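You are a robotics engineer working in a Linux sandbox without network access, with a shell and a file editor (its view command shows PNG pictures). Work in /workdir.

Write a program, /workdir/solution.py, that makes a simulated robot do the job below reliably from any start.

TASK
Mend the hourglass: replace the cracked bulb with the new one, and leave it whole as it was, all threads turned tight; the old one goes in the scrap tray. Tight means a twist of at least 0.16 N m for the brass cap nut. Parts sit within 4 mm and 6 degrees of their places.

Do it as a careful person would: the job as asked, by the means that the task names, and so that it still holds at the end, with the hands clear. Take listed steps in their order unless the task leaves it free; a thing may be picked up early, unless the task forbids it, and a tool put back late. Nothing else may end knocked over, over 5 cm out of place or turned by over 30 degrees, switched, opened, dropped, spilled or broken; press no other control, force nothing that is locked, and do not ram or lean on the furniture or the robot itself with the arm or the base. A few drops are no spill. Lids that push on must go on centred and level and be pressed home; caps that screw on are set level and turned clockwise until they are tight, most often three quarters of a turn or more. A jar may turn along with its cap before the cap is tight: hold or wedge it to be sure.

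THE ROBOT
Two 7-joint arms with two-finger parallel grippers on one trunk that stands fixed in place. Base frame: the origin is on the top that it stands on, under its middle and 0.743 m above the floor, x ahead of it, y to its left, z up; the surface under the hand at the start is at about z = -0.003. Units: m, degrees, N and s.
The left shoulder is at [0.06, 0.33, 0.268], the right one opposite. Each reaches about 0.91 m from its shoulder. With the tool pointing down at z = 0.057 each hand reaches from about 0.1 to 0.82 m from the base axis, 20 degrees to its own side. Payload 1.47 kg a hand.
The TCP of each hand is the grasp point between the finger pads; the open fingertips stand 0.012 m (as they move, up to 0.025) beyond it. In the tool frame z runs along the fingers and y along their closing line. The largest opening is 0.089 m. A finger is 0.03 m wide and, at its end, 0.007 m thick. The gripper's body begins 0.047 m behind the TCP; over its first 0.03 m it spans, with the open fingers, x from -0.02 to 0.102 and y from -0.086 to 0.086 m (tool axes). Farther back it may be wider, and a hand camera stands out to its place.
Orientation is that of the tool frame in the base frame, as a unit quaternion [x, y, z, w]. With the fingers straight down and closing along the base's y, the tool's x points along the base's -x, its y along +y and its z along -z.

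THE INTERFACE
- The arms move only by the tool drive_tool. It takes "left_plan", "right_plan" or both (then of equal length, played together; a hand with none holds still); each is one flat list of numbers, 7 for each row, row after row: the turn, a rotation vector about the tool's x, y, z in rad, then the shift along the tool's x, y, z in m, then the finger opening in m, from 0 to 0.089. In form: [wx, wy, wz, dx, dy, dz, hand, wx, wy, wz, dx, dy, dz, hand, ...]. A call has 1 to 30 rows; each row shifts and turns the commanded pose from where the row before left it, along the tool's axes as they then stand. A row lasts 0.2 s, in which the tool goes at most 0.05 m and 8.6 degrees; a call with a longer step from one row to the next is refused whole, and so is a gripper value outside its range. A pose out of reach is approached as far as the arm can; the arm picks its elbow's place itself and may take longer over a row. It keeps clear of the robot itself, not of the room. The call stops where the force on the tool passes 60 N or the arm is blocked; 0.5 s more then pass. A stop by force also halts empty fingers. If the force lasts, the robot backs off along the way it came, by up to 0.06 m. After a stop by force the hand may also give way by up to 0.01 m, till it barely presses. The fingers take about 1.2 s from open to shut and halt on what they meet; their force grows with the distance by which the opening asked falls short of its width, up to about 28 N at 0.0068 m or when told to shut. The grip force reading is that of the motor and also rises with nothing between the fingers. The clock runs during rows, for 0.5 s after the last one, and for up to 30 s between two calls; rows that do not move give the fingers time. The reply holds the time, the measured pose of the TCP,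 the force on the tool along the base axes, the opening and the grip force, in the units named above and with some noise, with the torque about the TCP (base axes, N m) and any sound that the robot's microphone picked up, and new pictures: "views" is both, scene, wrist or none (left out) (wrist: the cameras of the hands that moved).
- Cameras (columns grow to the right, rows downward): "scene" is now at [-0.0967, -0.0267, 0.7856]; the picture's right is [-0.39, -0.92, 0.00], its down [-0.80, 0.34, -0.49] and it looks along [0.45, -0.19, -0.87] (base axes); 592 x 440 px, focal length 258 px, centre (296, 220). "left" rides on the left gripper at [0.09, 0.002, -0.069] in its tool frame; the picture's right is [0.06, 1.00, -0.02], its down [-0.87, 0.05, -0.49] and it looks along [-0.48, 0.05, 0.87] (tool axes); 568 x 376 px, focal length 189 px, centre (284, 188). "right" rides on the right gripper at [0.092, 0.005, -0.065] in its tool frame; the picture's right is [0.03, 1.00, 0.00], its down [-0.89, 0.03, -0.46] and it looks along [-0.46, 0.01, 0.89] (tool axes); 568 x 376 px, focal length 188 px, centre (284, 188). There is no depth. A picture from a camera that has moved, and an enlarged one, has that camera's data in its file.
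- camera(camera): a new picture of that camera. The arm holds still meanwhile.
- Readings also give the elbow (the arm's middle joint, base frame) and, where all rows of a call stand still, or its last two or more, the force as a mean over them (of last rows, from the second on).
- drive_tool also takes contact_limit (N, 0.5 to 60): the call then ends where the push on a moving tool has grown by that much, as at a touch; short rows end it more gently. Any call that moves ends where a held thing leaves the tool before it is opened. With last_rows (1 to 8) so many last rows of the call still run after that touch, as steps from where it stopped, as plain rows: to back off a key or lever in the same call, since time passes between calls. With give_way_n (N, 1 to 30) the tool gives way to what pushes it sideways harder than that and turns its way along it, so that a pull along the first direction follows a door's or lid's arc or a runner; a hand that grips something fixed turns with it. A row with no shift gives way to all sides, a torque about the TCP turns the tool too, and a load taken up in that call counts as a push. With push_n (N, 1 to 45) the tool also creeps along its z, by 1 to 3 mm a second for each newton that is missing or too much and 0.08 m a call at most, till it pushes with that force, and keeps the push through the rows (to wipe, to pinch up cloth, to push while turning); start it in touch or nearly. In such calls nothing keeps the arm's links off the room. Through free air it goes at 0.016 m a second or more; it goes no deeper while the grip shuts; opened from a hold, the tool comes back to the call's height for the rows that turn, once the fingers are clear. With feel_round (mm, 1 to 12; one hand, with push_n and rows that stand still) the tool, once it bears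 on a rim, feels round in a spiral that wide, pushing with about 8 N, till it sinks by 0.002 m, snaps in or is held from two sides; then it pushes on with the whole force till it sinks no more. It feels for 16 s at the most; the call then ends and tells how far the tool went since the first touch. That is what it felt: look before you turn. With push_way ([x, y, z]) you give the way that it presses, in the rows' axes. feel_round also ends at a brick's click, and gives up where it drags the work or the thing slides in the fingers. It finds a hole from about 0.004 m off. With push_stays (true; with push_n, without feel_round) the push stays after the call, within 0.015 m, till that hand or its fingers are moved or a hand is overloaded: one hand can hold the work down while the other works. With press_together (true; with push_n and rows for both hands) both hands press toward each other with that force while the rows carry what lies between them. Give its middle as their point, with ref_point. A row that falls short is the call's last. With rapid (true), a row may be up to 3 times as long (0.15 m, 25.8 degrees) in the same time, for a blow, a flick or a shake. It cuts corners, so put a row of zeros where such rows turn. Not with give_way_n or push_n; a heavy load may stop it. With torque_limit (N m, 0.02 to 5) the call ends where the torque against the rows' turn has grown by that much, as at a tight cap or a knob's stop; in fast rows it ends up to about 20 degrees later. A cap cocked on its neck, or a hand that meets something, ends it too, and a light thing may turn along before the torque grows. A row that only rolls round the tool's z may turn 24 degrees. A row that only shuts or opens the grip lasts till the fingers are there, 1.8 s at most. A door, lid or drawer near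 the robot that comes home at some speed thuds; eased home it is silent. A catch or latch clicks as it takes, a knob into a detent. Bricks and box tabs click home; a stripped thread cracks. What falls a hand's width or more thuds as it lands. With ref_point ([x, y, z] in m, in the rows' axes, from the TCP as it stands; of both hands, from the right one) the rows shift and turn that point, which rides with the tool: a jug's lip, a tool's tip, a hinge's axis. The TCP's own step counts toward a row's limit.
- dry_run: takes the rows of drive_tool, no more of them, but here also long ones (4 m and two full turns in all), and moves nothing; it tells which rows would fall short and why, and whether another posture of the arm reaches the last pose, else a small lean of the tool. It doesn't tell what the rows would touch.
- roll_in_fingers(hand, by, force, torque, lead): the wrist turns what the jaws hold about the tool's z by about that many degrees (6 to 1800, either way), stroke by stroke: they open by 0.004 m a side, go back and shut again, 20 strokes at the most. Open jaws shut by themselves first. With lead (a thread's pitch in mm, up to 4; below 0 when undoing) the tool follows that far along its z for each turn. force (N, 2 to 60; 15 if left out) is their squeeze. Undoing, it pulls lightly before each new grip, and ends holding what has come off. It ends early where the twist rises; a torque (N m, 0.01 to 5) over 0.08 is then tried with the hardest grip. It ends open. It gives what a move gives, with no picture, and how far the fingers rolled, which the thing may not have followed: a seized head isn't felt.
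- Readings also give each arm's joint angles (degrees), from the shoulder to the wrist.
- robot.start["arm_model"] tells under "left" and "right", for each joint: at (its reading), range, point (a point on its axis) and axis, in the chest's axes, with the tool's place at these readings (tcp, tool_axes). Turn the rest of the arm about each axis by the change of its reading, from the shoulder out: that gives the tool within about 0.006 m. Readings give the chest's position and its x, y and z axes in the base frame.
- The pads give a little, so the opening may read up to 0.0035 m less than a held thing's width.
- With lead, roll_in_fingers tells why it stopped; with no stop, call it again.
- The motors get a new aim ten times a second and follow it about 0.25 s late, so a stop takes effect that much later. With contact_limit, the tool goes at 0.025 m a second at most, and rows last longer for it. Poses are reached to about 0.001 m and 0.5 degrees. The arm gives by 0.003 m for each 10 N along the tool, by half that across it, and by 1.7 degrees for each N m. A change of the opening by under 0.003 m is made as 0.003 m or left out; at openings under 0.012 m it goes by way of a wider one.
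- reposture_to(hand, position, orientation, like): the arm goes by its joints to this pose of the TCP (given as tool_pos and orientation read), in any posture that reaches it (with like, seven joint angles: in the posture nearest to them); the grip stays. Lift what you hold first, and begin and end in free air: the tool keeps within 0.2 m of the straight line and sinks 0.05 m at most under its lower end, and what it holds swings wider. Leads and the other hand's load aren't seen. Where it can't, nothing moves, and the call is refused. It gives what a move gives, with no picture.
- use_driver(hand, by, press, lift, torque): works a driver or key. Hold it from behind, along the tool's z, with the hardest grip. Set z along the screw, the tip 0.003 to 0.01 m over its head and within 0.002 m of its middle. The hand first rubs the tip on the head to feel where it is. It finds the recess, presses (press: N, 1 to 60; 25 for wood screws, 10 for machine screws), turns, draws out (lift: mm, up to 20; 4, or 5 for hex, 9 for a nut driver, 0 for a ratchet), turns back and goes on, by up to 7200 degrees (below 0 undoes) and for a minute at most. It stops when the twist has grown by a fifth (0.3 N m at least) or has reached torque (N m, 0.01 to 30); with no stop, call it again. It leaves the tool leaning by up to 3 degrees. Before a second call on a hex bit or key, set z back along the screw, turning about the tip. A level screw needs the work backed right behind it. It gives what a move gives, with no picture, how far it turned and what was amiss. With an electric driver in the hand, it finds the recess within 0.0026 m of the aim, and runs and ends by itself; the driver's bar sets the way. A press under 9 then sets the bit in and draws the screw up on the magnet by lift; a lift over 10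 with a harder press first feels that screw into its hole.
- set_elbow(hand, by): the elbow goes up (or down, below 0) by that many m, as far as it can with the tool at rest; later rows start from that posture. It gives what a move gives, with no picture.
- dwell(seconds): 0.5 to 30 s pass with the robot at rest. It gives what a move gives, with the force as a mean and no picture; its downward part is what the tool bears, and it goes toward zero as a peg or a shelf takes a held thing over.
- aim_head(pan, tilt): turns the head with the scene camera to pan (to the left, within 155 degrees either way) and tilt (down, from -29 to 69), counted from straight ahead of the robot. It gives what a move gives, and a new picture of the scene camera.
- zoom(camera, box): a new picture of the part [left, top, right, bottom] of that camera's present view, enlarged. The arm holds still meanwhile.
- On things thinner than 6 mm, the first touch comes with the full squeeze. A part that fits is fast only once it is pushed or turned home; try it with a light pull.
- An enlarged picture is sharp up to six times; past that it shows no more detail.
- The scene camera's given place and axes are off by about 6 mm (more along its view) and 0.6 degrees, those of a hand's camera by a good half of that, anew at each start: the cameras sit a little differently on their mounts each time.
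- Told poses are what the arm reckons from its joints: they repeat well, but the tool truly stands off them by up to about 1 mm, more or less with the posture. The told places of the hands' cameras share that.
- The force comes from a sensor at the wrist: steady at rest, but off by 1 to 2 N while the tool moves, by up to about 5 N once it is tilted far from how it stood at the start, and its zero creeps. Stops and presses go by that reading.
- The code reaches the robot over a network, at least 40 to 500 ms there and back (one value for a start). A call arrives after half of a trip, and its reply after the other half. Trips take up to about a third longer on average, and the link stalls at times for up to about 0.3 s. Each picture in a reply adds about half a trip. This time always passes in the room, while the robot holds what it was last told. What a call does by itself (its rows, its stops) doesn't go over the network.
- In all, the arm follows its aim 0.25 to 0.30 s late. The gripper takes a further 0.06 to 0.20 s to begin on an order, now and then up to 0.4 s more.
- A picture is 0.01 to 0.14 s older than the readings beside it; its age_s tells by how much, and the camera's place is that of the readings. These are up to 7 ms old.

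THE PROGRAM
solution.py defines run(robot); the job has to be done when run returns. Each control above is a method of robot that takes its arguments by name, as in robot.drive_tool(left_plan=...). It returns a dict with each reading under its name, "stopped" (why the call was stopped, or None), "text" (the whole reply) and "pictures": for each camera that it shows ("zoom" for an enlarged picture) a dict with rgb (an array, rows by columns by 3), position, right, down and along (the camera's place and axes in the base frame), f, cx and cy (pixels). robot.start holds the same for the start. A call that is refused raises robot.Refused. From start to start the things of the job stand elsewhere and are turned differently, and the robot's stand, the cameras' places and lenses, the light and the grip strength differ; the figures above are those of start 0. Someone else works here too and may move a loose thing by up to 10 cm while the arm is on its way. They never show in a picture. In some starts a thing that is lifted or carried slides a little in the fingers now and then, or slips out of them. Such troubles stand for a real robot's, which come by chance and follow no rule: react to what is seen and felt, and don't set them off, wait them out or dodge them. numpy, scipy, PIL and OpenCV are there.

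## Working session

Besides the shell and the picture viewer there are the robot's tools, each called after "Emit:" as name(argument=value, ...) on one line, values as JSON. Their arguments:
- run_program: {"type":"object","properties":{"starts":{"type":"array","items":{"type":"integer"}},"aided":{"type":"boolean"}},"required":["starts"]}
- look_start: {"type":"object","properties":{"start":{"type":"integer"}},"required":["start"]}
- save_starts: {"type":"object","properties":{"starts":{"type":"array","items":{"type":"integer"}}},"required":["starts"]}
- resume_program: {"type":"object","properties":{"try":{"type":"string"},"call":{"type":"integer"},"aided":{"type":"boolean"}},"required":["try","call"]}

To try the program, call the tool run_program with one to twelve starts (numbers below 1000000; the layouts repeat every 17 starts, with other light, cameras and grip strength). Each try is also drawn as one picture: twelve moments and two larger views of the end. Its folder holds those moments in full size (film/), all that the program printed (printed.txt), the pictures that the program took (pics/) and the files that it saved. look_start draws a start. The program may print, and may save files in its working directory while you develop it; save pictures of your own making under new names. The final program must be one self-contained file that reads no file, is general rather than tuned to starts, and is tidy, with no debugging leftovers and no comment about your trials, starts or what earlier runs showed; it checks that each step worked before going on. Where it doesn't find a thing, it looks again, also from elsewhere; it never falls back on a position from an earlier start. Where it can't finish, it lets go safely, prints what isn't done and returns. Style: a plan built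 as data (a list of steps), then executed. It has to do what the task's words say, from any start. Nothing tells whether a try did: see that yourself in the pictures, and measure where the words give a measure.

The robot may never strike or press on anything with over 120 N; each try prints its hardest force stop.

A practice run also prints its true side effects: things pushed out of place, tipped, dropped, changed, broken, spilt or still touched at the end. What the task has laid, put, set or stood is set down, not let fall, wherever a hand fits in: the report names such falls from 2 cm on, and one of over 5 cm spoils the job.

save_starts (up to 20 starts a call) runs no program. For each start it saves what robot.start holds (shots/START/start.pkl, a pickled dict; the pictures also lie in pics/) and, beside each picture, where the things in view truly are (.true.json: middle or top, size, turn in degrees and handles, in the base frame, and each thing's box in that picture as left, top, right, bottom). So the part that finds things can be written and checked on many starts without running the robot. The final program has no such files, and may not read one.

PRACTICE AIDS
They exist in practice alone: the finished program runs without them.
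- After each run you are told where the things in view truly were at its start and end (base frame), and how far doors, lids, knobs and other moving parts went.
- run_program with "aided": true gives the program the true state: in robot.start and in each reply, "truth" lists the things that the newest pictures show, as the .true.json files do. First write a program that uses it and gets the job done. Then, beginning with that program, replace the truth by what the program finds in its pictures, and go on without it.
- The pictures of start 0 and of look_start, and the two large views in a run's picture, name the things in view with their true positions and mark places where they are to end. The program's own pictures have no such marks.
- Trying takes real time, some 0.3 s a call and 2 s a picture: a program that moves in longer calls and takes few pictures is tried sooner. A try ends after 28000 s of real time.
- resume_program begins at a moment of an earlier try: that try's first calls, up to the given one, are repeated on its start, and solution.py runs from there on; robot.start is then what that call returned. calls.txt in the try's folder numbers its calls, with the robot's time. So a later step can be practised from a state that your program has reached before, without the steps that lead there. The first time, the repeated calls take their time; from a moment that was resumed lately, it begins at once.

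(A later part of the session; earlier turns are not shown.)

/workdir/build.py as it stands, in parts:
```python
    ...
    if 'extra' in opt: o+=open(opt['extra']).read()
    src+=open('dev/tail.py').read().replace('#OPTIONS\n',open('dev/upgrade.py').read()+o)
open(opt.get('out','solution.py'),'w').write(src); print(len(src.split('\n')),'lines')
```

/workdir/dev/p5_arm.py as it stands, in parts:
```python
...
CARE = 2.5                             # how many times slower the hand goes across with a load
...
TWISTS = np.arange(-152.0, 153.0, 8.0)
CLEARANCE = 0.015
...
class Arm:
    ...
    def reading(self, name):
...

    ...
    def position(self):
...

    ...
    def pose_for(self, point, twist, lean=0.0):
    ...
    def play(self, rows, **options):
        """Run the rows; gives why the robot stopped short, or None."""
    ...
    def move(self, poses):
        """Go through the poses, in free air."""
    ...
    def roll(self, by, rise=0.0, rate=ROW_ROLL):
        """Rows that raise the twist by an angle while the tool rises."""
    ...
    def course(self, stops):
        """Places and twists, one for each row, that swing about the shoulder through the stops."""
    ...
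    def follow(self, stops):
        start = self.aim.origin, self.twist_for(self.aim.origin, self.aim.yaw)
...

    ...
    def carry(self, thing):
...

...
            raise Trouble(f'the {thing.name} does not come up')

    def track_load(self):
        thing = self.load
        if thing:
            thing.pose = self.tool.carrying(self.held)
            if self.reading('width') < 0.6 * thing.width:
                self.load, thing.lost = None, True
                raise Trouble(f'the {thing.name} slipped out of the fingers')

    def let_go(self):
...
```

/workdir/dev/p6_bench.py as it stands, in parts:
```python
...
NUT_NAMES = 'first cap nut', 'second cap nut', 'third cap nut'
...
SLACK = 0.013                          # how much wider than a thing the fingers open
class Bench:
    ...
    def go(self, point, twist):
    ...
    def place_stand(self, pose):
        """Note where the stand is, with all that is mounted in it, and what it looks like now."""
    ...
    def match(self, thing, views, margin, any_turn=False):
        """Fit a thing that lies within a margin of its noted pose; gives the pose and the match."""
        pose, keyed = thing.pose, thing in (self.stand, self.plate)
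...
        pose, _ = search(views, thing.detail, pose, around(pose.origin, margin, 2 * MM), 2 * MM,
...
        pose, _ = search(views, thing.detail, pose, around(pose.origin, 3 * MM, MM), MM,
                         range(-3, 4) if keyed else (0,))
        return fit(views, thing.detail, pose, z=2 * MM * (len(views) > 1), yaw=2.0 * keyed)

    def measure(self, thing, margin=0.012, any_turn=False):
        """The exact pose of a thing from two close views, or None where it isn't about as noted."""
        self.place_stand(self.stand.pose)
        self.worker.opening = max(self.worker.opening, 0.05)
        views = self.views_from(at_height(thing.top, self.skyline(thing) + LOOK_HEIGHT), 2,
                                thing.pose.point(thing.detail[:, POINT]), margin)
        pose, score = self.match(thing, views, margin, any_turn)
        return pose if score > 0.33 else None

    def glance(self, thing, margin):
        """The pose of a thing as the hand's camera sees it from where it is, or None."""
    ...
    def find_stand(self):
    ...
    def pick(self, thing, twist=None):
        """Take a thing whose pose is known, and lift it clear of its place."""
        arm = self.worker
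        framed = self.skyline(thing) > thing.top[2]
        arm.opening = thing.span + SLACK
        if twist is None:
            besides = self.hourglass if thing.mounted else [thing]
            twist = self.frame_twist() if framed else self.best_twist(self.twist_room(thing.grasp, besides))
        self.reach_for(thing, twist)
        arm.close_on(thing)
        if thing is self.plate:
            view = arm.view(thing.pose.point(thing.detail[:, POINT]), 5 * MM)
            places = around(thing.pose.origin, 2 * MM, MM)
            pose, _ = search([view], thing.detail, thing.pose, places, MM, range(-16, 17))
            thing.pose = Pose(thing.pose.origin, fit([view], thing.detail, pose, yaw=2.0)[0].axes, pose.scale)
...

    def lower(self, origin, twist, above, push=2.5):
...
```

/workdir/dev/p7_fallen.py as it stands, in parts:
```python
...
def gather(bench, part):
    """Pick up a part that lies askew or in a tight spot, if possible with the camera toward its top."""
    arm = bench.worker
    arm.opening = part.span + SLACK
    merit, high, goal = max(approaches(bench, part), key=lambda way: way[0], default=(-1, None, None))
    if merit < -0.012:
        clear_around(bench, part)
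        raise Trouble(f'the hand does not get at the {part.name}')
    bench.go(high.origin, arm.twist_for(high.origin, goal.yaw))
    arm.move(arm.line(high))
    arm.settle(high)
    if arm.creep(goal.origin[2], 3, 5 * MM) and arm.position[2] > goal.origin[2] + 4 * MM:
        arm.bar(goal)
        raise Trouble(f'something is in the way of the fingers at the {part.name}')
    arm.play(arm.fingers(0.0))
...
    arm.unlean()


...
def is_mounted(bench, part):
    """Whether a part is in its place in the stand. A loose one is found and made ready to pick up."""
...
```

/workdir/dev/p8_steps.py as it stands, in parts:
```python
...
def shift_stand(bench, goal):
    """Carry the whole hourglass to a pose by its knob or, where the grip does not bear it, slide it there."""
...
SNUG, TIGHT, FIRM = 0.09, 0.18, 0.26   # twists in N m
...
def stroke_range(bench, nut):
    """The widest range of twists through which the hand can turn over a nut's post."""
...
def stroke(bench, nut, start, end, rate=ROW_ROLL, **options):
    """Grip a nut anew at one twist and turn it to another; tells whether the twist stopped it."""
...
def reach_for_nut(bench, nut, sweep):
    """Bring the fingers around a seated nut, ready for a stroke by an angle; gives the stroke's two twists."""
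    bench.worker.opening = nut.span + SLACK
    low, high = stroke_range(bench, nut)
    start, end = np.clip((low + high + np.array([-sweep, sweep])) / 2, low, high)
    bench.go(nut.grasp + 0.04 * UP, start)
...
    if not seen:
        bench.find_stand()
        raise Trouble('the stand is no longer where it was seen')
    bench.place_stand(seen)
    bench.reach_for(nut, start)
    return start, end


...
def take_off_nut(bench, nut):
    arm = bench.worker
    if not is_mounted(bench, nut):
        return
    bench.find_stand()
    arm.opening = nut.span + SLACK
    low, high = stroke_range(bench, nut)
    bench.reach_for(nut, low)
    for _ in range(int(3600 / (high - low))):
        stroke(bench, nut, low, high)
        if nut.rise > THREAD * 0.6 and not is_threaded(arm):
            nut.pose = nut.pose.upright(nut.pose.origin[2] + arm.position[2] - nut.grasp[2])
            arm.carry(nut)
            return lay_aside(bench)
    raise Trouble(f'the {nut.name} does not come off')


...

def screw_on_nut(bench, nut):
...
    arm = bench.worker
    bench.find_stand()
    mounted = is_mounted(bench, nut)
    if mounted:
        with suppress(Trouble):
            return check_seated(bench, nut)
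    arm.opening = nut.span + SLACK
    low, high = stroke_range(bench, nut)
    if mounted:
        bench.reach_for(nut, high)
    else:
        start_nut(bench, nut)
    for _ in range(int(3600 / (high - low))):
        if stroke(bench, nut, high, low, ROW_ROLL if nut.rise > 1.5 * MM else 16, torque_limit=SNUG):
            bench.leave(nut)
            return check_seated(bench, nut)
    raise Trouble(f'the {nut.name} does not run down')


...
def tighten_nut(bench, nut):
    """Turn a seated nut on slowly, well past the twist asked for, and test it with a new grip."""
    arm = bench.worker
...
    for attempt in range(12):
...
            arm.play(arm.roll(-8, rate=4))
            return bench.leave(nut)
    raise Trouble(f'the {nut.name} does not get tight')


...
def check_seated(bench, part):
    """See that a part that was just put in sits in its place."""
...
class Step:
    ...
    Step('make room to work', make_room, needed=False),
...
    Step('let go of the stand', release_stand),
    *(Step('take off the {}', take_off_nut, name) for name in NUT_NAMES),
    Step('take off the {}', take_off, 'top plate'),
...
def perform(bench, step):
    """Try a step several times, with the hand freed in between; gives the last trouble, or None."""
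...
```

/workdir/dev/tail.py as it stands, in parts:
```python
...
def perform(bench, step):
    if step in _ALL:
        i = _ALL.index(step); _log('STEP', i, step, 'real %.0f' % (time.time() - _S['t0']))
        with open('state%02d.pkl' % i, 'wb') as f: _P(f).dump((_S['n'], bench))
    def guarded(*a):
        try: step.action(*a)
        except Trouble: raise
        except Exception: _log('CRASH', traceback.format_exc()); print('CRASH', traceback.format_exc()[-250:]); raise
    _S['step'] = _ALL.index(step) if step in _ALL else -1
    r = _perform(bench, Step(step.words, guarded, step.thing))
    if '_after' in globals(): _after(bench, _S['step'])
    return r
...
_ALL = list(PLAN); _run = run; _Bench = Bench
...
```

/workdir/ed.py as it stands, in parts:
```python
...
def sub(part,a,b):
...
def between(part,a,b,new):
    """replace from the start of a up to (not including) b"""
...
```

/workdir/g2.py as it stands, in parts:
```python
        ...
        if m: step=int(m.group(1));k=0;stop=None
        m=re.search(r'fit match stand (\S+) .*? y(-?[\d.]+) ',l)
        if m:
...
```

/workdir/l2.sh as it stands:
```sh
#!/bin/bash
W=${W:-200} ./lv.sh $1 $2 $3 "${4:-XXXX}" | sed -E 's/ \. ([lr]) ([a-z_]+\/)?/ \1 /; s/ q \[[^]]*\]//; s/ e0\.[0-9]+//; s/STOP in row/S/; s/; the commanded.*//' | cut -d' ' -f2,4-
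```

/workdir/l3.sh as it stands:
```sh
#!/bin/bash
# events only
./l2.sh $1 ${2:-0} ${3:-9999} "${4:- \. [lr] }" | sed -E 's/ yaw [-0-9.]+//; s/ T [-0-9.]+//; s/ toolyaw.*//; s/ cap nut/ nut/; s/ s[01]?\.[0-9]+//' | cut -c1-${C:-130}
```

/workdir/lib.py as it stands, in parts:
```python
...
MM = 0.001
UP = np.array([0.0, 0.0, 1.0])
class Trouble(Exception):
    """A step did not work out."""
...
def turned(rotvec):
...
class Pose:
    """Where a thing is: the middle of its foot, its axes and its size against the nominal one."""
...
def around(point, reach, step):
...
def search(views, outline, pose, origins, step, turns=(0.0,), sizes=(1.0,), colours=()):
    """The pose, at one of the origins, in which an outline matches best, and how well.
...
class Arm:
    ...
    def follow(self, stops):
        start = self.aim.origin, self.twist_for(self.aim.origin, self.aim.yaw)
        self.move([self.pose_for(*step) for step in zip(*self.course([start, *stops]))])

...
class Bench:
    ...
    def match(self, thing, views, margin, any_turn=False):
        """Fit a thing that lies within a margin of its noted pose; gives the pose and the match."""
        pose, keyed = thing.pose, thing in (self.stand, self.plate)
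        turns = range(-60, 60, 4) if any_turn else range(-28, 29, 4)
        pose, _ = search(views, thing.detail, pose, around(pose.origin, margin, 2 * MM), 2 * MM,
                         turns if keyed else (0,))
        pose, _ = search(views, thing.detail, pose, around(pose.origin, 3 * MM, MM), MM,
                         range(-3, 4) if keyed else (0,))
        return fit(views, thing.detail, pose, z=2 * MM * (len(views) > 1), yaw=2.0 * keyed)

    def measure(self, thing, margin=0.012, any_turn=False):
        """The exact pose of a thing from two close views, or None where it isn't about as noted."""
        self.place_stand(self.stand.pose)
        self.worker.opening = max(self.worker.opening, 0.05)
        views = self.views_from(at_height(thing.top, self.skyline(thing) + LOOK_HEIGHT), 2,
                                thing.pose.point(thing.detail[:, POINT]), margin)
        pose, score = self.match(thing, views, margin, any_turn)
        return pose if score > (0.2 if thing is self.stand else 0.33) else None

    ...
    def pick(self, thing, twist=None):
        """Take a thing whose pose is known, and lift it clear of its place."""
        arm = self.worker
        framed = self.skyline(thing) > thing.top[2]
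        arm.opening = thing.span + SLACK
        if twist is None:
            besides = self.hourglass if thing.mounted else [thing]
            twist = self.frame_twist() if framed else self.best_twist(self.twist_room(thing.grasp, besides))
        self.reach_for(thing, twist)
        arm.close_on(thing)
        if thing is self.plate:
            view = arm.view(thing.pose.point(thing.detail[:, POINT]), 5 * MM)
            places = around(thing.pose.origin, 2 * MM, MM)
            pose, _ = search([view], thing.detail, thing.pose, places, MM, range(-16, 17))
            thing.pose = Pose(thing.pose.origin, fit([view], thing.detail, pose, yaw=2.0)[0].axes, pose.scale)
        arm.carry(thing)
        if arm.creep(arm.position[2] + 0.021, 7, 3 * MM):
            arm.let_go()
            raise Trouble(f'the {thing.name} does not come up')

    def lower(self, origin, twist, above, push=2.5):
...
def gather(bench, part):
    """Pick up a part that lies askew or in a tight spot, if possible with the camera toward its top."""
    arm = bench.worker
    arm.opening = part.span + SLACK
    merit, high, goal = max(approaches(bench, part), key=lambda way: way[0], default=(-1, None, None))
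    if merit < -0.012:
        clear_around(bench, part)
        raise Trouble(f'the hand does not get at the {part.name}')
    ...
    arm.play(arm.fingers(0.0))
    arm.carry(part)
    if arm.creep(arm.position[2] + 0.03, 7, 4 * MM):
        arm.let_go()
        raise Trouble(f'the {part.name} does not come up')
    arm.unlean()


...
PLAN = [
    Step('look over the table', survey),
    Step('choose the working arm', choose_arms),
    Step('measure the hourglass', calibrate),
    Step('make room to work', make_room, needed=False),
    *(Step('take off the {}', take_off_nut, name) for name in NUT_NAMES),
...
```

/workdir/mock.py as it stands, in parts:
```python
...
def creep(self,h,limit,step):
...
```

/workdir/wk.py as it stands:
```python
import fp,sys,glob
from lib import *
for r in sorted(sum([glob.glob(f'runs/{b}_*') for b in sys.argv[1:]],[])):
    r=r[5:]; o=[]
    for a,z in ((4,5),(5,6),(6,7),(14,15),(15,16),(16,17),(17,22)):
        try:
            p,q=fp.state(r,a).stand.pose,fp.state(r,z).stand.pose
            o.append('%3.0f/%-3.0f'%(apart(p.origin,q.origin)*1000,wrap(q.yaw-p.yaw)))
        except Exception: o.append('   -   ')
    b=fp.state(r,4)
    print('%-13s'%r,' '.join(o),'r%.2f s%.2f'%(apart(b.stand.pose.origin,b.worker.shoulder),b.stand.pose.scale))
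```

```bash
cd /workdir; grep -c "def loosen_nut" dev/p8_steps.py; python - <<'E'
from ed import *
sub(8,'''    bench.go(nut.grasp + 0.04 * UP, start)
    bench.place_stand(bench.glance(bench.stand, 0.02) or bench.stand.pose)
''','''    bench.go(nut.grasp + 0.04 * UP, start)
    seen = bench.glance(bench.stand, 0.02)
    if not seen:
        bench.find_stand()
        raise Trouble('the stand is no longer where it was seen')
    bench.place_stand(seen)
''')
between(8,'''    arm.opening = nut.span + SLACK
    low, high = stroke_range(bench, nut)
    middle, half =''','''            arm.play(arm.roll(-8''','''    start, end = reach_for_nut(bench, nut, -90)
    for attempt in range(12):
        firm = stroke(bench, nut, start, end, 4, torque_limit=FIRM)
        if (firm or attempt % 3 == 2) and stroke(bench, nut, (3 * start + end) / 4, end, 4, torque_limit=TIGHT):
''')
sub(8,'''    mounted = is_mounted(bench, nut)
    arm.opening''','''    mounted = is_mounted(bench, nut)
    if mounted:
        with suppress(Trouble):
            return check_seated(bench, nut)
    arm.opening''')
sub(8,'''def screw_on_nut(bench, nut):
''','''def screw_on_nut(bench, nut):
    """Run a nut down its stud briskly, till it jerks to a stop on the plate."""
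''')
sub(8,'''    *(Step('take off the {}', take_off_nut''','''    *(Step('loosen the {}', loosen_nut, name, needed=False) for name in NUT_NAMES),
    Step('let go of the stand', release_stand),
    *(Step('take off the {}', take_off_nut''')
# identity of the posts, threshold
sub(6,'''        turns = range(-60, 60, 4) if any_turn else range(-28, 29, 4)
        pose, _ = search(views, thing.detail, pose, around(pose.origin, margin, 2 * MM), 2 * MM,
                         turns if keyed else (0,))
''','''        lopsided = thing is self.stand and len({nut.mounted for nut in self.nuts}) > 1
        sweep = (180 if lopsided else 60) if any_turn else 28
        pose, _ = search(views, thing.detail, pose, around(pose.origin, margin, 2 * MM), 2 * MM,
                         range(-sweep, sweep + 1, 4) if keyed else (0,))
''')
sub(6,"score > (0.2 if thing is self.stand else 0.33)","score > 0.33")
# lifting
sub(6,'''        arm.carry(thing)
        if arm.creep(arm.position[2] + 0.021, 7, 3 * MM):
            arm.let_go()
            raise Trouble(f'the {thing.name} does not come up')
''','''        arm.lift(thing, 0.021)
''')
sub(7,'''    arm.carry(part)
    if arm.creep(arm.position[2] + 0.03, 7, 4 * MM):
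        arm.let_go()
        raise Trouble(f'the {part.name} does not come up')
''','''    arm.lift(part, 0.03)
''')
sub(5,'''    def track_load(self):''','''    def lift(self, thing, by):
        """Take up the thing in the fingers, unless it is stuck or something heavy hangs on it."""
        start = self.position[2]
        self.carry(thing)
        if self.creep(start + by, HEAVY, 3 * MM) or self.reading('force')[2] < -HEAVY:
            self.creep(start, 2 * HEAVY, 2 * MM)
            self.let_go()
            raise Trouble(f'the {thing.name} does not come up')

    def track_load(self):''')
sub(5,'''TWISTS = np.arange''','''HEAVY = 7.0                            # in N: more than any part weighs, less than the stand
TWISTS = np.arange''')
sub(5,'''        self.move([self.pose_for(*step) for step in zip(*self.course([start, *stops]))])''','''        self.move([self.pose_for(*step) for step in (start, *zip(*self.course([start, *stops])))])''')
E
grep -h "pick/creep\|gather/creep" runs/02[35679]_*/log.txt runs/030_*/log.txt | grep -v STOP | grep -v "reach_for" | python -c "
import sys,re,numpy as np
v=[float(re.search(r'F \[[^,]+, [^,]+, ([^\]]+)\]',l).group(1)) for l in sys.stdin]
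print(len(v),sorted(v)[:12],sorted(v)[-5:])"
grep -n "PLAN\|step" mock.py | head -20; grep -n "step'\]\|index\|== *1[0-9]\|2[0-3]" dev/x4.py dev/x5.py ev.py wk.py | head -20
```

```text
1
655 [-12.9, -3.9, -3.8, -3.7, -3.2, -3.0, -2.7, -2.7, -2.6, -2.6, -2.5, -2.5] [0.9, 1.0, 1.0, 1.1, 1.2]
44:def creep(self,h,limit,step):
46:    if f=='touch': creep0(self,h+.0186,limit,step); return True
47:    if f=='lower' and limit!=3: creep0(self,h+.012,limit,step); return True
49:    return creep0(self,h,limit,step)
53:    for i,st in enumerate(PLAN):
dev/x4.py:9:            if k > 20: _play(self, rows[:k - 20]); rows = rows[k - 20:]; k = 20
dev/x5.py:2:    if i != 20: return
dev/x5.py:15:        y = ty(); arm.play(arm.fingers(0.0) + arm.roll(45, rate=8)); arm.play(arm.roll(22 - wrap(ty() - y), rate=8)); z = arm.reading('torque')[2]; D = []
wk.py:5:    for a,z in ((4,5),(5,6),(6,7),(14,15),(15,16),(16,17),(17,22)):
```

```bash
cd /workdir; python - <<'E'
from ed import *
sub('dev/tail.py','''    if step in _ALL:
        i = _ALL.index(step); _log''','''    i = next((i for i, s in enumerate(_ALL) if s is step), -1)
    if i >= 0:
        _log''')
sub('dev/tail.py',"_S['step'] = _ALL.index(step) if step in _ALL else -1","_S['step'] = i")
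E
cat m1.sh multi.py; python build.py final out=lib.py; awk 'length>120' lib.py; python mock.py 17 18 2>&1 | tail -4
```

```text
python build.py final out=lib.py && python multi.py "$@"
"""multi.py RUN:STATEFILE:STEPS ... -> solution.py that picks the state by the clock. STEPS: 'r' retrieve the lost part, or 3-5"""
import sys,zlib,base64,os,fp
D={}
for a in sys.argv[1:]:
    if '=' in a: continue
    run,f,steps=a.split(':'); f=f'state{int(f):02d}' if f.isdigit() else f
    n=fp._U(open(f'runs/{run}/{f}.pkl','rb')).load()[0]
    clock=[float(l.split()[1]) for l in open(f'runs/{run}/log.txt') if l.split()[0].isdigit() and int(l.split()[0])<=n][-1]
    b=fp.state(run,f); D[tuple(b.link.readings['left_tool_pos'])+tuple(b.link.readings['right_tool_pos'])+(clock/1000,)]=(base64.b64encode(zlib.compress(open(f'runs/{run}/{f}.pkl','rb').read())),steps); print(run,'call',n,clock)
open('dev/xm.py','w').write('_D=%r\n'%D+'''
def _pick(robot):
    global STATE, STEPS, PLAN
    key = np.array([*robot.start['left_tool_pos'], *robot.start['right_tool_pos'], robot.start['clock'] / 1000])
    STATE, steps = _D[min(_D, key=lambda k: np.linalg.norm(key - k))]
    def again(bench):
        if 'part' not in _S: _S['part'] = [p for p in bench.parts if p.lost][-1]
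        p = _S['part']
        if p is bench.old_bulb: scrap(bench, p); check_scrapped(bench, p)
        else: retrieve(bench, p)
    if steps == 'r': PLAN = [Step('retrieve', again)]
    else: STEPS = [i for r in steps.split(',') for i in range(int(r.split('-')[0]), int(r.split('-')[-1]) + 1)]
'''+''.join(open(a[6:]).read() for a in sys.argv if a.startswith('extra=')))
os.system('python build.py debug extra=dev/xm.py')
2041 lines
  File "/workdir/mock.py", line 63, in <module>
    if 4<=i<=8: B.worker.opening=CUR[0].span+SLACK; out.append("%d,%d:d%d,r%d"%(*(CUR[0].pose.origin[:2]*100),100*apart(CUR[0].pose.origin,B.stand.pose.origin),1000*B.twist_room(CUR[0].grasp,CUR).max()))
                                 ~~~^^^
IndexError: list index out of range
```

```bash
cd /workdir; sed -n 1,75p mock.py | cut -c1-230
```

```text
import sys,pickle,time,numpy as np,lib
from lib import *
from lg import load
import glob,json
RUNS={int(r.split('start')[1]):r[5:] for r in sorted(glob.glob('runs/01[01]_start*'))}
class Robot:
    class Refused(Exception): pass
    def __init__(s,n):
        s.start=pickle.load(open(f'shots/{n}/start.pkl','rb')); s.r=dict(s.start); s.L=load(RUNS[n]); s.t=0; s.calls=0; s.pics=0
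        s.ch={k:Chain(s.r['arm_model'][k],s.r['chest position']) for k in('left','right')}
    def rep(s,**k): s.calls+=1; return {**s.r,'stopped':None,'text':'',**k}
    def pic(s,side):
        tag='s0scene' if side=='scene' else 's1' if s.r[side+'_joint angles'][0]>10 else 's0'; s.pics+=1
        c=[c for c in s.L if c['tag']==tag and (side=='scene' or c['side']==side)][0]
        return c
    def camera(s,camera): return s.rep(pictures={camera:s.pic(camera) if s.calls>1 else s.start['pictures'][camera]})
    def aim_head(s,**k): return s.rep(pictures={'scene':s.pic('scene')})
    def zoom(s,camera,box):
        assert 0<=box[0]<box[2]<=568 and 0<=box[1]<box[3]<=376,box
        return s.rep(pictures={'zoom':s.pic(camera)})
    def dry_run(s,**k): return s.rep()
    def put(s,side,p,q):
        s.r[side+'_tool_pos']=p.origin; s.r[side+'_orientation']=Rotation.from_matrix(p.axes).as_quat(); s.r[side+'_joint angles']=q
    def reposture_to(s,hand,position,like,orientation):
        s.put(hand,s.ch[hand].forward(np.array(like))[0],like); s.t+=3.5; return s.rep()
    def drive_tool(s,**k):
        side='left' if 'left_plan' in k else 'right'; rows=np.reshape(k[side+'_plan'],(-1,7)); assert 0<len(rows)<=30
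        p=Pose(np.array(s.r[side+'_tool_pos']),Rotation.from_quat(s.r[side+'_orientation']).as_matrix()); q=np.array(s.r[side+'_joint angles'])
        for r in rows:
            w=np.degrees(r[:3]); assert np.linalg.norm(r[3:6])<=.05 and 0<=r[6]<=.089,r
            assert np.linalg.norm(w)<8.6 or (abs(w[2])<24 and np.abs(w[:2]).max()<1e-3 and np.abs(r[3:5]).max()<1e-5),(w,r)
            p=p.carrying(Pose(r[3:6],turned(w)))
        if p.tilt>179:
            a=B.worker if B.worker.side==side else B.helper; sg=s.ch[side].spindles[0,2]; q=np.array([sg*a.azimuth(p.origin),0,0,120,0,60,-sg*a.twist_for(p.origin,p.yaw)])
        q2=s.ch[side].solve(p,q)
        if q2 is None: print('   no IK',p.origin.round(3)); q2=q
        s.put(side,p,q2); s.t+=.8+.2*len(rows)
        if rows[-1,6]>0: s.r[side+'_width']=s.o=rows[-1,6]
        else: s.r[side+'_width']=s.o-.014
        s.r[side+'_force']=[0,0,k.get('push_n',0)]
        if 'torque_limit' in k and CUR[0].rise<=0: return s.rep(stopped='torque')
        return s.rep()
creep0=Arm.creep
def creep(self,h,limit,step):
    f=sys._getframe(1).f_code.co_name; g=sys._getframe(2).f_code.co_name
    if f=='touch': creep0(self,h+.0186,limit,step); return True
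    if f=='lower' and limit!=3: creep0(self,h+.012,limit,step); return True
    if f=='is_threaded' and (g=='start_nut' or CUR[0].rise<THREAD): return True
    return creep0(self,h,limit,step)
Arm.creep=creep; search0,fit0=lib.search,lib.fit
for n in map(int,sys.argv[1:]):
    R=Robot(n); B=Bench(R); lib.search,lib.fit=search0,fit0; out=[]
    for i,st in enumerate(PLAN):
        CUR=[B.things[st.thing]] if st.thing else []; t0=time.time()
        try: st.action(B,*CUR)
        except Trouble as e: print('   TROUBLE',st,e); break
        if i==0:
            import sv; T=sv.layout(n); h=T['hourglass stand']; out.append('views %d walls %s'%(len(B.overview),(B.fixtures[2:,1]+[5,-5]).round(2))+' err '+str([int(1e3*apart(B.things[k].pose.origin,sv.cen(T[m]))) if m in T and B.t
            B.place_stand(Pose(np.array([*h['centre'][:2],-.003]),turned((h['yaw']+90)*UP),h['size'][0]/.136))
            lib.search=lambda v,o,p,*a,**k:(p,.9); lib.fit=lambda v,o,p,**k:(p,.9)
        if i==1: out.append('%s %s'%(B.worker.side,B.helper.rest[[0,2]]))
        if i==3: out.append('shift %s'%(B.stand.pose.origin-B.home.origin)[:2].round(2))
        if 4<=i<=8: B.worker.opening=CUR[0].span+SLACK; out.append("%d,%d:d%d,r%d"%(*(CUR[0].pose.origin[:2]*100),100*apart(CUR[0].pose.origin,B.stand.pose.origin),1000*B.twist_room(CUR[0].grasp,CUR).max()))
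        if st.action is hold_stand: out.append('hold %d %s %.0fs'%(0,B.helper.reading('joint angles').round(),time.time()-t0))
        if i==3 or st.action is hold_stand: B.worker.opening=.033; out.append(str([int(np.ptp(stroke_range(B,k))) for k in B.nuts]))
    print(n%17,*out,'t%.0f calls %d pics %d'%(R.t,R.calls,R.pics))
```

```bash
cd /workdir; sed -i 's/if 4<=i<=8:/if 8<=i<=12:/' mock.py; sed -i 's/((4,5),(5,6),(6,7),(14,15),(15,16),(16,17),(17,22))/((8,9),(9,10),(10,11),(18,19),(19,20),(20,21),(21,26))/' wk.py; sed -i 's/if i != 20/if i != 24/' dev/x5.py
python mock.py 17 18 2>&1 | tail -4
cat > dev/x6.py <<'E'
def _after(bench, i):
    if i != 26 or bench.home.origin[0] < .3: return
    h = bench.home
    perform(bench, Step('away', lambda b: (b.find_stand(), shift_stand(b, Pose(h.origin + [-.07, -.1, 0], turned(30 * UP) @ h.axes, h.scale)))))
    perform(bench, Step('back', put_back))
E
./m1.sh 030_start128:14:18-27 030_start130:22:26-27 extra=dev/x6.py
```

```text
0 views 3 walls [-0.8   0.96] err [3, 2, 7, 3] 4s right [  0. -50.] shift [0. 0.] [304, 304, 304] 45,-50:d17,r58 46,-43:d16,r30 40,-56:d18,r48 44,-30:d16,r44 33,-60:d19,r56 hold 0 [ 54.  72.  -0.  47.  57.  64. -17.] 0s [304, 304, 304] t934 calls 469 pics 142
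1 views 3 walls [-0.8  1. ] err [2, 1, 4, 2] 4s left [ 60. -85.] shift [0.03 0.01] [304, 304, 304] 21,2:d22,r21 39,9:d30,r31 42,17:d40,r27 48,27:d50,r55 18,-4:d16,r33 hold 0 [-14.   6.   2. 157.  42.  62. -75.] 0s [128, 304, 120] t1024 calls 511 pics 152
2041 lines
2196 lines
030_start128 call 417 779.5
030_start130 call 656 1394.9
```

Emit:
resume_program(try="030_start130", call=656, aided=false)

```text
start 130: the program ran to its end; ended at 1530 s after 66 calls; force stops 0; side effects: none; picture: runs/031_start130/film.png
truly, at the start (base frame, m): hourglass stand middle [0.359, -0.049, 0.089], turned -79.0 degrees; new bulb middle [0.4, 0.176, 0.068], turned 154.0 degrees; walnut top plate middle [0.359, -0.049, 0.178], turned -79.0 degrees; brass cap nut middle [0.412, -0.039, 0.183], turned -79.0 degrees; brass cap nut middle [0.324, -0.009, 0.183], turned -79.0 degrees; brass cap nut middle [0.342, -0.1, 0.183], turned -79.0 degrees; cracked bulb middle [0.359, -0.049, 0.088], turned -79.0 degrees; scrap top [0.301, 0.346, 0.002], turned -75.0 degrees; leaflet middle [0.559, 0.285, 0.125], turned -88.0 degrees; cork rest middle [0.301, 0.167, 0.006], turned -92.0 degrees
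truly, at the end (base frame, m): hourglass stand middle [0.359, -0.049, 0.089], turned -77.0 degrees; new bulb middle [0.36, -0.05, 0.088], turned -83.0 degrees; walnut top plate middle [0.36, -0.05, 0.178], turned -77.0 degrees; brass cap nut middle [0.412, -0.037, 0.183], turned -21.0 degrees; brass cap nut middle [0.323, -0.01, 0.183], turned -20.0 degrees; brass cap nut middle [0.344, -0.1, 0.183], turned 40.0 degrees; cracked bulb middle [0.3, 0.35, 0.072], turned -26.0 degrees; scrap top [0.301, 0.346, 0.002], turned -75.0 degrees; leaflet middle [0.559, 0.285, 0.125], turned -88.0 degrees; scrap tray middle [0.301, 0.346, 0.014], turned -75.0 degrees
The hourglass is mended.
```

Emit:
resume_program(try="030_start128", call=417, aided=false)

```text
start 128: the program ran to its end; ended at 2198 s after 856 calls; force stops 0; side effects: hg base on the floor; hg glass on the floor; hg plate on the floor; hg nut2 on the floor; hg nut2 was turned back after it was tightened; picture: runs/032_start128/film.png
truly, at the start (base frame, m): hourglass stand middle [0.188, -0.239, 0.076], turned -87.0 degrees; new bulb middle [0.323, -0.168, 0.056], turned -95.0 degrees; walnut top plate middle [0.188, -0.239, 0.158], turned -87.0 degrees; brass cap nut middle [0.238, -0.236, 0.162], turned -87.0 degrees; brass cap nut middle [0.161, -0.197, 0.162], turned -87.0 degrees; brass cap nut middle [0.166, -0.283, 0.162], turned -87.0 degrees; cracked bulb middle [0.188, -0.239, 0.075], turned -87.0 degrees; scrap top [0.264, 0.217, -0.004], turned -99.0 degrees; cork rest middle [0.319, -0.025, -0.001], turned -134.0 degrees; leaflet middle [0.609, 0.073, 0.12], turned -108.0 degrees; aloe plant middle [0.649, -0.503, 0.139], turned -89.0 degrees
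truly, at the end (base frame, m): hourglass stand middle [-0.517, 0.13, -0.684], turned 34.0 degrees; new bulb middle [-0.517, 0.13, -0.687], turned 38.0 degrees; walnut top plate middle [-0.47, 0.062, -0.684], turned 34.0 degrees; brass cap nut middle [-0.435, 0.081, -0.653], turned 35.0 degrees; brass cap nut middle [-0.505, 0.033, -0.664], turned 35.0 degrees; brass cap nut middle [-0.462, 0.062, -0.732], turned -145.0 degrees; cracked bulb middle [0.263, 0.218, 0.06], turned -60.0 degrees; scrap top [0.264, 0.217, -0.004], turned -99.0 degrees; aloe plant middle [0.649, -0.503, 0.139], turned -89.0 degrees
T527 the second cap nut does not take the thread
T609 the stand is no longer where it was seen
T788 the stand is no longer where it was seen
T839 the left arm fell short (out of reach)
T841 the left arm fell short (out of reach)
T843 the left arm fell short (out of reach)
T845 the left arm fell short (out of reach)
T847 the left arm fell short (out of reach)
T849 the left arm fell short (out of reach)
T852 the stand is nowhere to be seen
T859 the left arm fell short (out of reach)
T870 the stand is nowhere to be seen
T888 the stand is nowhere to be seen
T906 the stand is nowhere to be seen
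T924 the stand is nowhere to be seen
T942 the stand is nowhere to be seen
Could not hold the stand, because the stand is nowhere to be seen.
T943 the left arm fell short (out of reach)
T943 the hand has no room to turn the first cap nut
T943 the hand has no room to turn the first cap nut
T943 the hand has no room to turn the first cap nut
T943 the hand has no room to turn the first cap nut
T943 the hand has no room to turn the first cap nut
Could not tighten the first cap nut, because the hand has no room to turn the first cap nut.
T944 the left arm fell short (out of reach)
T963 the stand is nowhere to be seen
T982 the stand is nowhere to be seen
T1001 the stand is nowhere to be seen
T1020 the stand is nowhere to be seen
T1039 the stand is nowhere to be seen
Could not tighten the second cap nut, because the stand is nowhere to be seen.
T1046 the left arm fell short (out of reach)
T1059 the stand is nowhere to be seen
T1080 the stand is nowhere to be seen
T1101 the stand is nowhere to be seen
T1122 the stand is nowhere to be seen
T1143 the stand is nowhere to be seen
T1164 the stand is nowhere to be seen
Could not tighten the third cap nut, because the stand is nowhere to be seen.
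T1168 the left arm fell short (out of reach)
T1181 the stand is nowhere to be seen
T1199 the stand is nowhere to be seen
T1217 the stand is nowhere to be seen
T1235 the stand is nowhere to be seen
T1253 the stand is nowhere to be seen
T1271 the stand is nowhere to be seen
Could not put the hourglass back in its place, because the stand is nowhere to be seen.
Not done: hold the stand; tighten the first cap nut; tighten the second cap nut; tighten the third cap nut; put the hourglass back in its place.
```

```bash
cd /workdir; ./l3.sh 032_start128 417 860 | grep -v "cap nut\|first nut \.\|second nut \.\|third nut \." | sed 's/fit match stand//; s/t0.0 moved//' | cut -c1-110
```

```text
417 STEP 18 screw on the first nut real 890
421  .56 [ .1842 -.1107 -.0084] y30.6  [ 1.1 -.9 .2] 
436 lowered 1.7
441  .55 [ .1839 -.1105 -.0086] y29.4  [-.3 .2 . ] | rise 4.1 
445  .53 [ .1823 -.1107 -.0086] y28.5  [-1.6 -.2 . ] | rise 3.3 
449  .54 [ .1806 -.111 -.0086] y27.2  [-1.7 -.3 . ] | rise 2.5 
453  .53 [ .1783 -.1113 -.0086] y26.4  [-2.4 -.3 . ] | rise 1.8 
457  .54 [ .1756 -.1104 -.0086] y25.0  [-2.7 .9 . ] | rise 1.0 
461  .55 [ .1742 -.1098 -.0086] y24.2  [-1.3 .6 . ] | rise .2 
465  .58 [ .1732 -.1097 -.0086] y23.6  [-1. .2 . ] | rise .0 
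476 STEP 19 screw on the second nut real 1065
480  .49 [ .1679 -.1 -.0084] y12.6  [-5.3 9.6 .2] 
493 lowered 1.2
498 lowered .8
503 lowered .8
508 lowered .6
513 lowered -.0
519 lowered .2
525 lowered -.2
527 TROUBLE the second nut does not take the thread
533 lowered -1.1
542  .56 [ .1627 -.0963 -.0088] y14.5  [-5.2 3.8 -.2] 
554 examine second nut True .54 [ .3353 -.1803 -.0086] t1 h-134 
566 lowered 1.4
571  .48 [ .163 -.0969 -.0086] y16.3  [ .3 -.6 . ] | rise 4.1 
575  .47 [ .1593 -.0991 -.0086] y16.0  [-3.6 -2.2 . ] | rise 3.4 
579  .48 [ .157 -.1017 -.0086] y16.3  [-2.3 -2.6 . ] | rise 2.8 
583  .47 [ .1544 -.1036 -.0086] y15.8  [-2.7 -1.9 . ] | rise 2.2 
587  .48 [ .1523 -.106 -.0086] y15.3  [-2.1 -2.3 . ] | rise 1.6 
591  .46 [ .1504 -.1075 -.0086] y15.5  [-1.8 -1.6 . ] | rise 1.0 
595  .51 [ .148 -.1087 -.0086] y15.5  [-2.5 -1.2 . ] | rise .3 
600  .51 [ .1447 -.1105 -.0086] y15.4  [-3.3 -1.8 . ] | rise .0 
604  .56 [ .143 -.1114 -.0086] y13.9  [-1.7 -.9 . ] | rise .0 
609  .19 [ .1336 -.1186 -.0086] y1.1  [-9.4 -7.2 . ] | rise .0 
609 TROUBLE the stand is no longer where it was seen
614  .17 [ .1311 -.1195 -.0088] y-2.1  [-11.9 -8.2 -.2] 
618 spot stand .29 [ .073 -.1094 -.0086] 
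622  .58 [ .073 -.1112 -.0086] y-75.0  [-. -1.8 . ] 
626 STEP 20 screw on the third nut real 1494
630  .57 [ .0733 -.1114 -.0087] y-75.0  [ .3 -.2 -.1] 
645 examine third nut False .36 [ .3609 -.0246 -.0081] t91 h136 
649 examine third nut False .16 [.3482 .0072 .0136] t91 h-130 
659 examine third nut False .29 [ .3225 .2898 -.0044] t0 h-107 
676 examine third nut True .48 [ .2311 -.0496 -.0086] t1 h123 
687 lowered 1.5
692  .48 [ .0739 -.1121 -.0086] y-75.3  [ .6 -.7 . ] | rise 4.1 
696  .47 [ .0743 -.1119 -.0086] y-75.5  [.4 .2 . ] | rise 3.8 
700  .46 [ .0746 -.1125 -.0086] y-75.8  [ .3 -.6 . ] | rise 3.6 
703  .46 [ .0745 -.1128 -.0086] y-75.4  [-. -.3 . ] | rise 3.3 
707  .49 [ .0745 -.1132 -.0086] y-75.2  [-. -.4 . ] | rise 3.1 
710  .47 [ .0745 -.1127 -.0086] y-75.3  [. .5 . ] | rise 2.8 
713  .48 [ .0743 -.1128 -.0086] y-75.1  [-.3 -.1 . ] | rise 2.6 
719  .46 [ .0748 -.1131 -.0086] y-75.0  [ .5 -.3 . ] | rise 2.4 
723  .44 [ .0757 -.1136 -.0086] y-75.4  [ 1. -.5 . ] | rise 2.1 
726  .45 [ .0756 -.1138 -.0086] y-75.4  [-.2 -.2 . ] | rise 1.9 
729  .46 [ .0756 -.1138 -.0086] y-75.3  [-. -. .] | rise 1.6 
735  .48 [ .0764 -.1138 -.0086] y-75.4  [ .8 -. . ] | rise 1.4 
739  .46 [ .0776 -.1141 -.0086] y-75.9  [ 1.2 -.3 . ] | rise 1.2 
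743  .44 [ .0785 -.1142 -.0086] y-76.7  [ .9 -.2 . ] | rise .9 
747  .44 [ .0784 -.1142 -.0086] y-77.1  [-.1 .1 . ] | rise .7 
751  .46 [ .0779 -.1144 -.0086] y-76.9  [-.5 -.2 . ] | rise .4 
754  .47 [ .0785 -.1145 -.0086] y-77.1  [ .6 -.1 . ] | rise .2 
758  .46 [ .0796 -.115 -.0086] y-77.2  [ 1.1 -.5 . ] | rise .0 
762  .43 [ .0806 -.1153 -.0086] y-77.2  [ 1. -.3 . ] | rise .0 
766  .45 [ .0822 -.1153 -.0086] y-77.9  [ 1.6 -.1 . ] | rise .0 
770  .47 [ .0831 -.1159 -.0086] y-78.4  [ .9 -.5 . ] | rise .0 
774  .44 [ .0838 -.1159 -.0086] y-78.3  [ .6 -.1 . ] | rise .0 
777  .47 [ .0836 -.1162 -.0086] y-78.2  [-.1 -.3 . ] | rise .0 
781  .47 [ .0834 -.1168 -.0086] y-77.7  [-.3 -.5 . ] | rise .0 
785  .35 [ .0762 -.1319 -.0086] y-86.5  [ -7.2 -15.1 . ] | rise .0 
788  .16 [ .0803 -.1284 -.0086] y-94.8  [ -3.1 -11.6 . ] | rise .0 
788 TROUBLE the stand is no longer where it was seen
794  .17 [ .0679 -.1388 -.0083] y-109.0  [-15.5 -22. .3] 
798 spot stand .24 [ .0014 -.1388 -.0086] 
803  .58 [ .0036 -.1395 -.0084] y-69.9  [ 2.3 -.8 .2] 
809 STEP 21 hold the stand real 1884
815  .55 [ .0033 -.1392 -.0084] y-69.9  [-.3 .3 .2] 
823  .57 [ .0038 -.1397 -.0088] y-70.0  [ .5 -.5 -.2] 
826  .50 [ .004 -.1397 -.0086] y-70.1  [.2 .1 . ] 
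833 SOUND ['heard: thud,thud']
839 TEXT ['left hand out of reach,approached as far as the arm can: row 5 (row 5: the arm would meet the other
839 TROUBLE the left arm fell short (out of reach)
840  .10 [-.0902 -.1916 -.0095] y-55.5  [ -5.2 -21.1 -.9] 
841 TEXT ['left hand out of reach,approached as far as the arm can: row 2 (row 2: the arm would meet the other
841 TROUBLE the left arm fell short (out of reach)
843 TEXT ["left hand out of reach,approached as far as the arm can: row 6 (row 6: the arm would meet the robot
843 TROUBLE the left arm fell short (out of reach)
844 spot stand .02 [-.131 -.2945 -.0086] 
845 TEXT ["left hand out of reach,approached as far as the arm can: row 6 (row 6: the arm would meet the robot
845 TROUBLE the left arm fell short (out of reach)
847 TEXT ["left hand out of reach,approached as far as the arm can: row 7 (row 7: the arm would meet the robot
847 TROUBLE the left arm fell short (out of reach)
848 spot stand .02 [-.053 -.2645 -.0086] 
849 TEXT ["left hand out of reach,approached as far as the arm can: row 2 (row 2: the arm would meet the robot
849 TROUBLE the left arm fell short (out of reach)
852 spot stand .03 [ .069 .0255 -.0086] 
852 TROUBLE the stand is nowhere to be seen
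857  .11 [-.0992 -.1523 -.0086] y-32.2  [-14.1 18.2 . ] 
859 TEXT ["left hand out of reach,approached as far as the arm can: row 5 (row 5: the arm would meet the robot
859 TROUBLE the left arm fell short (out of reach)
```

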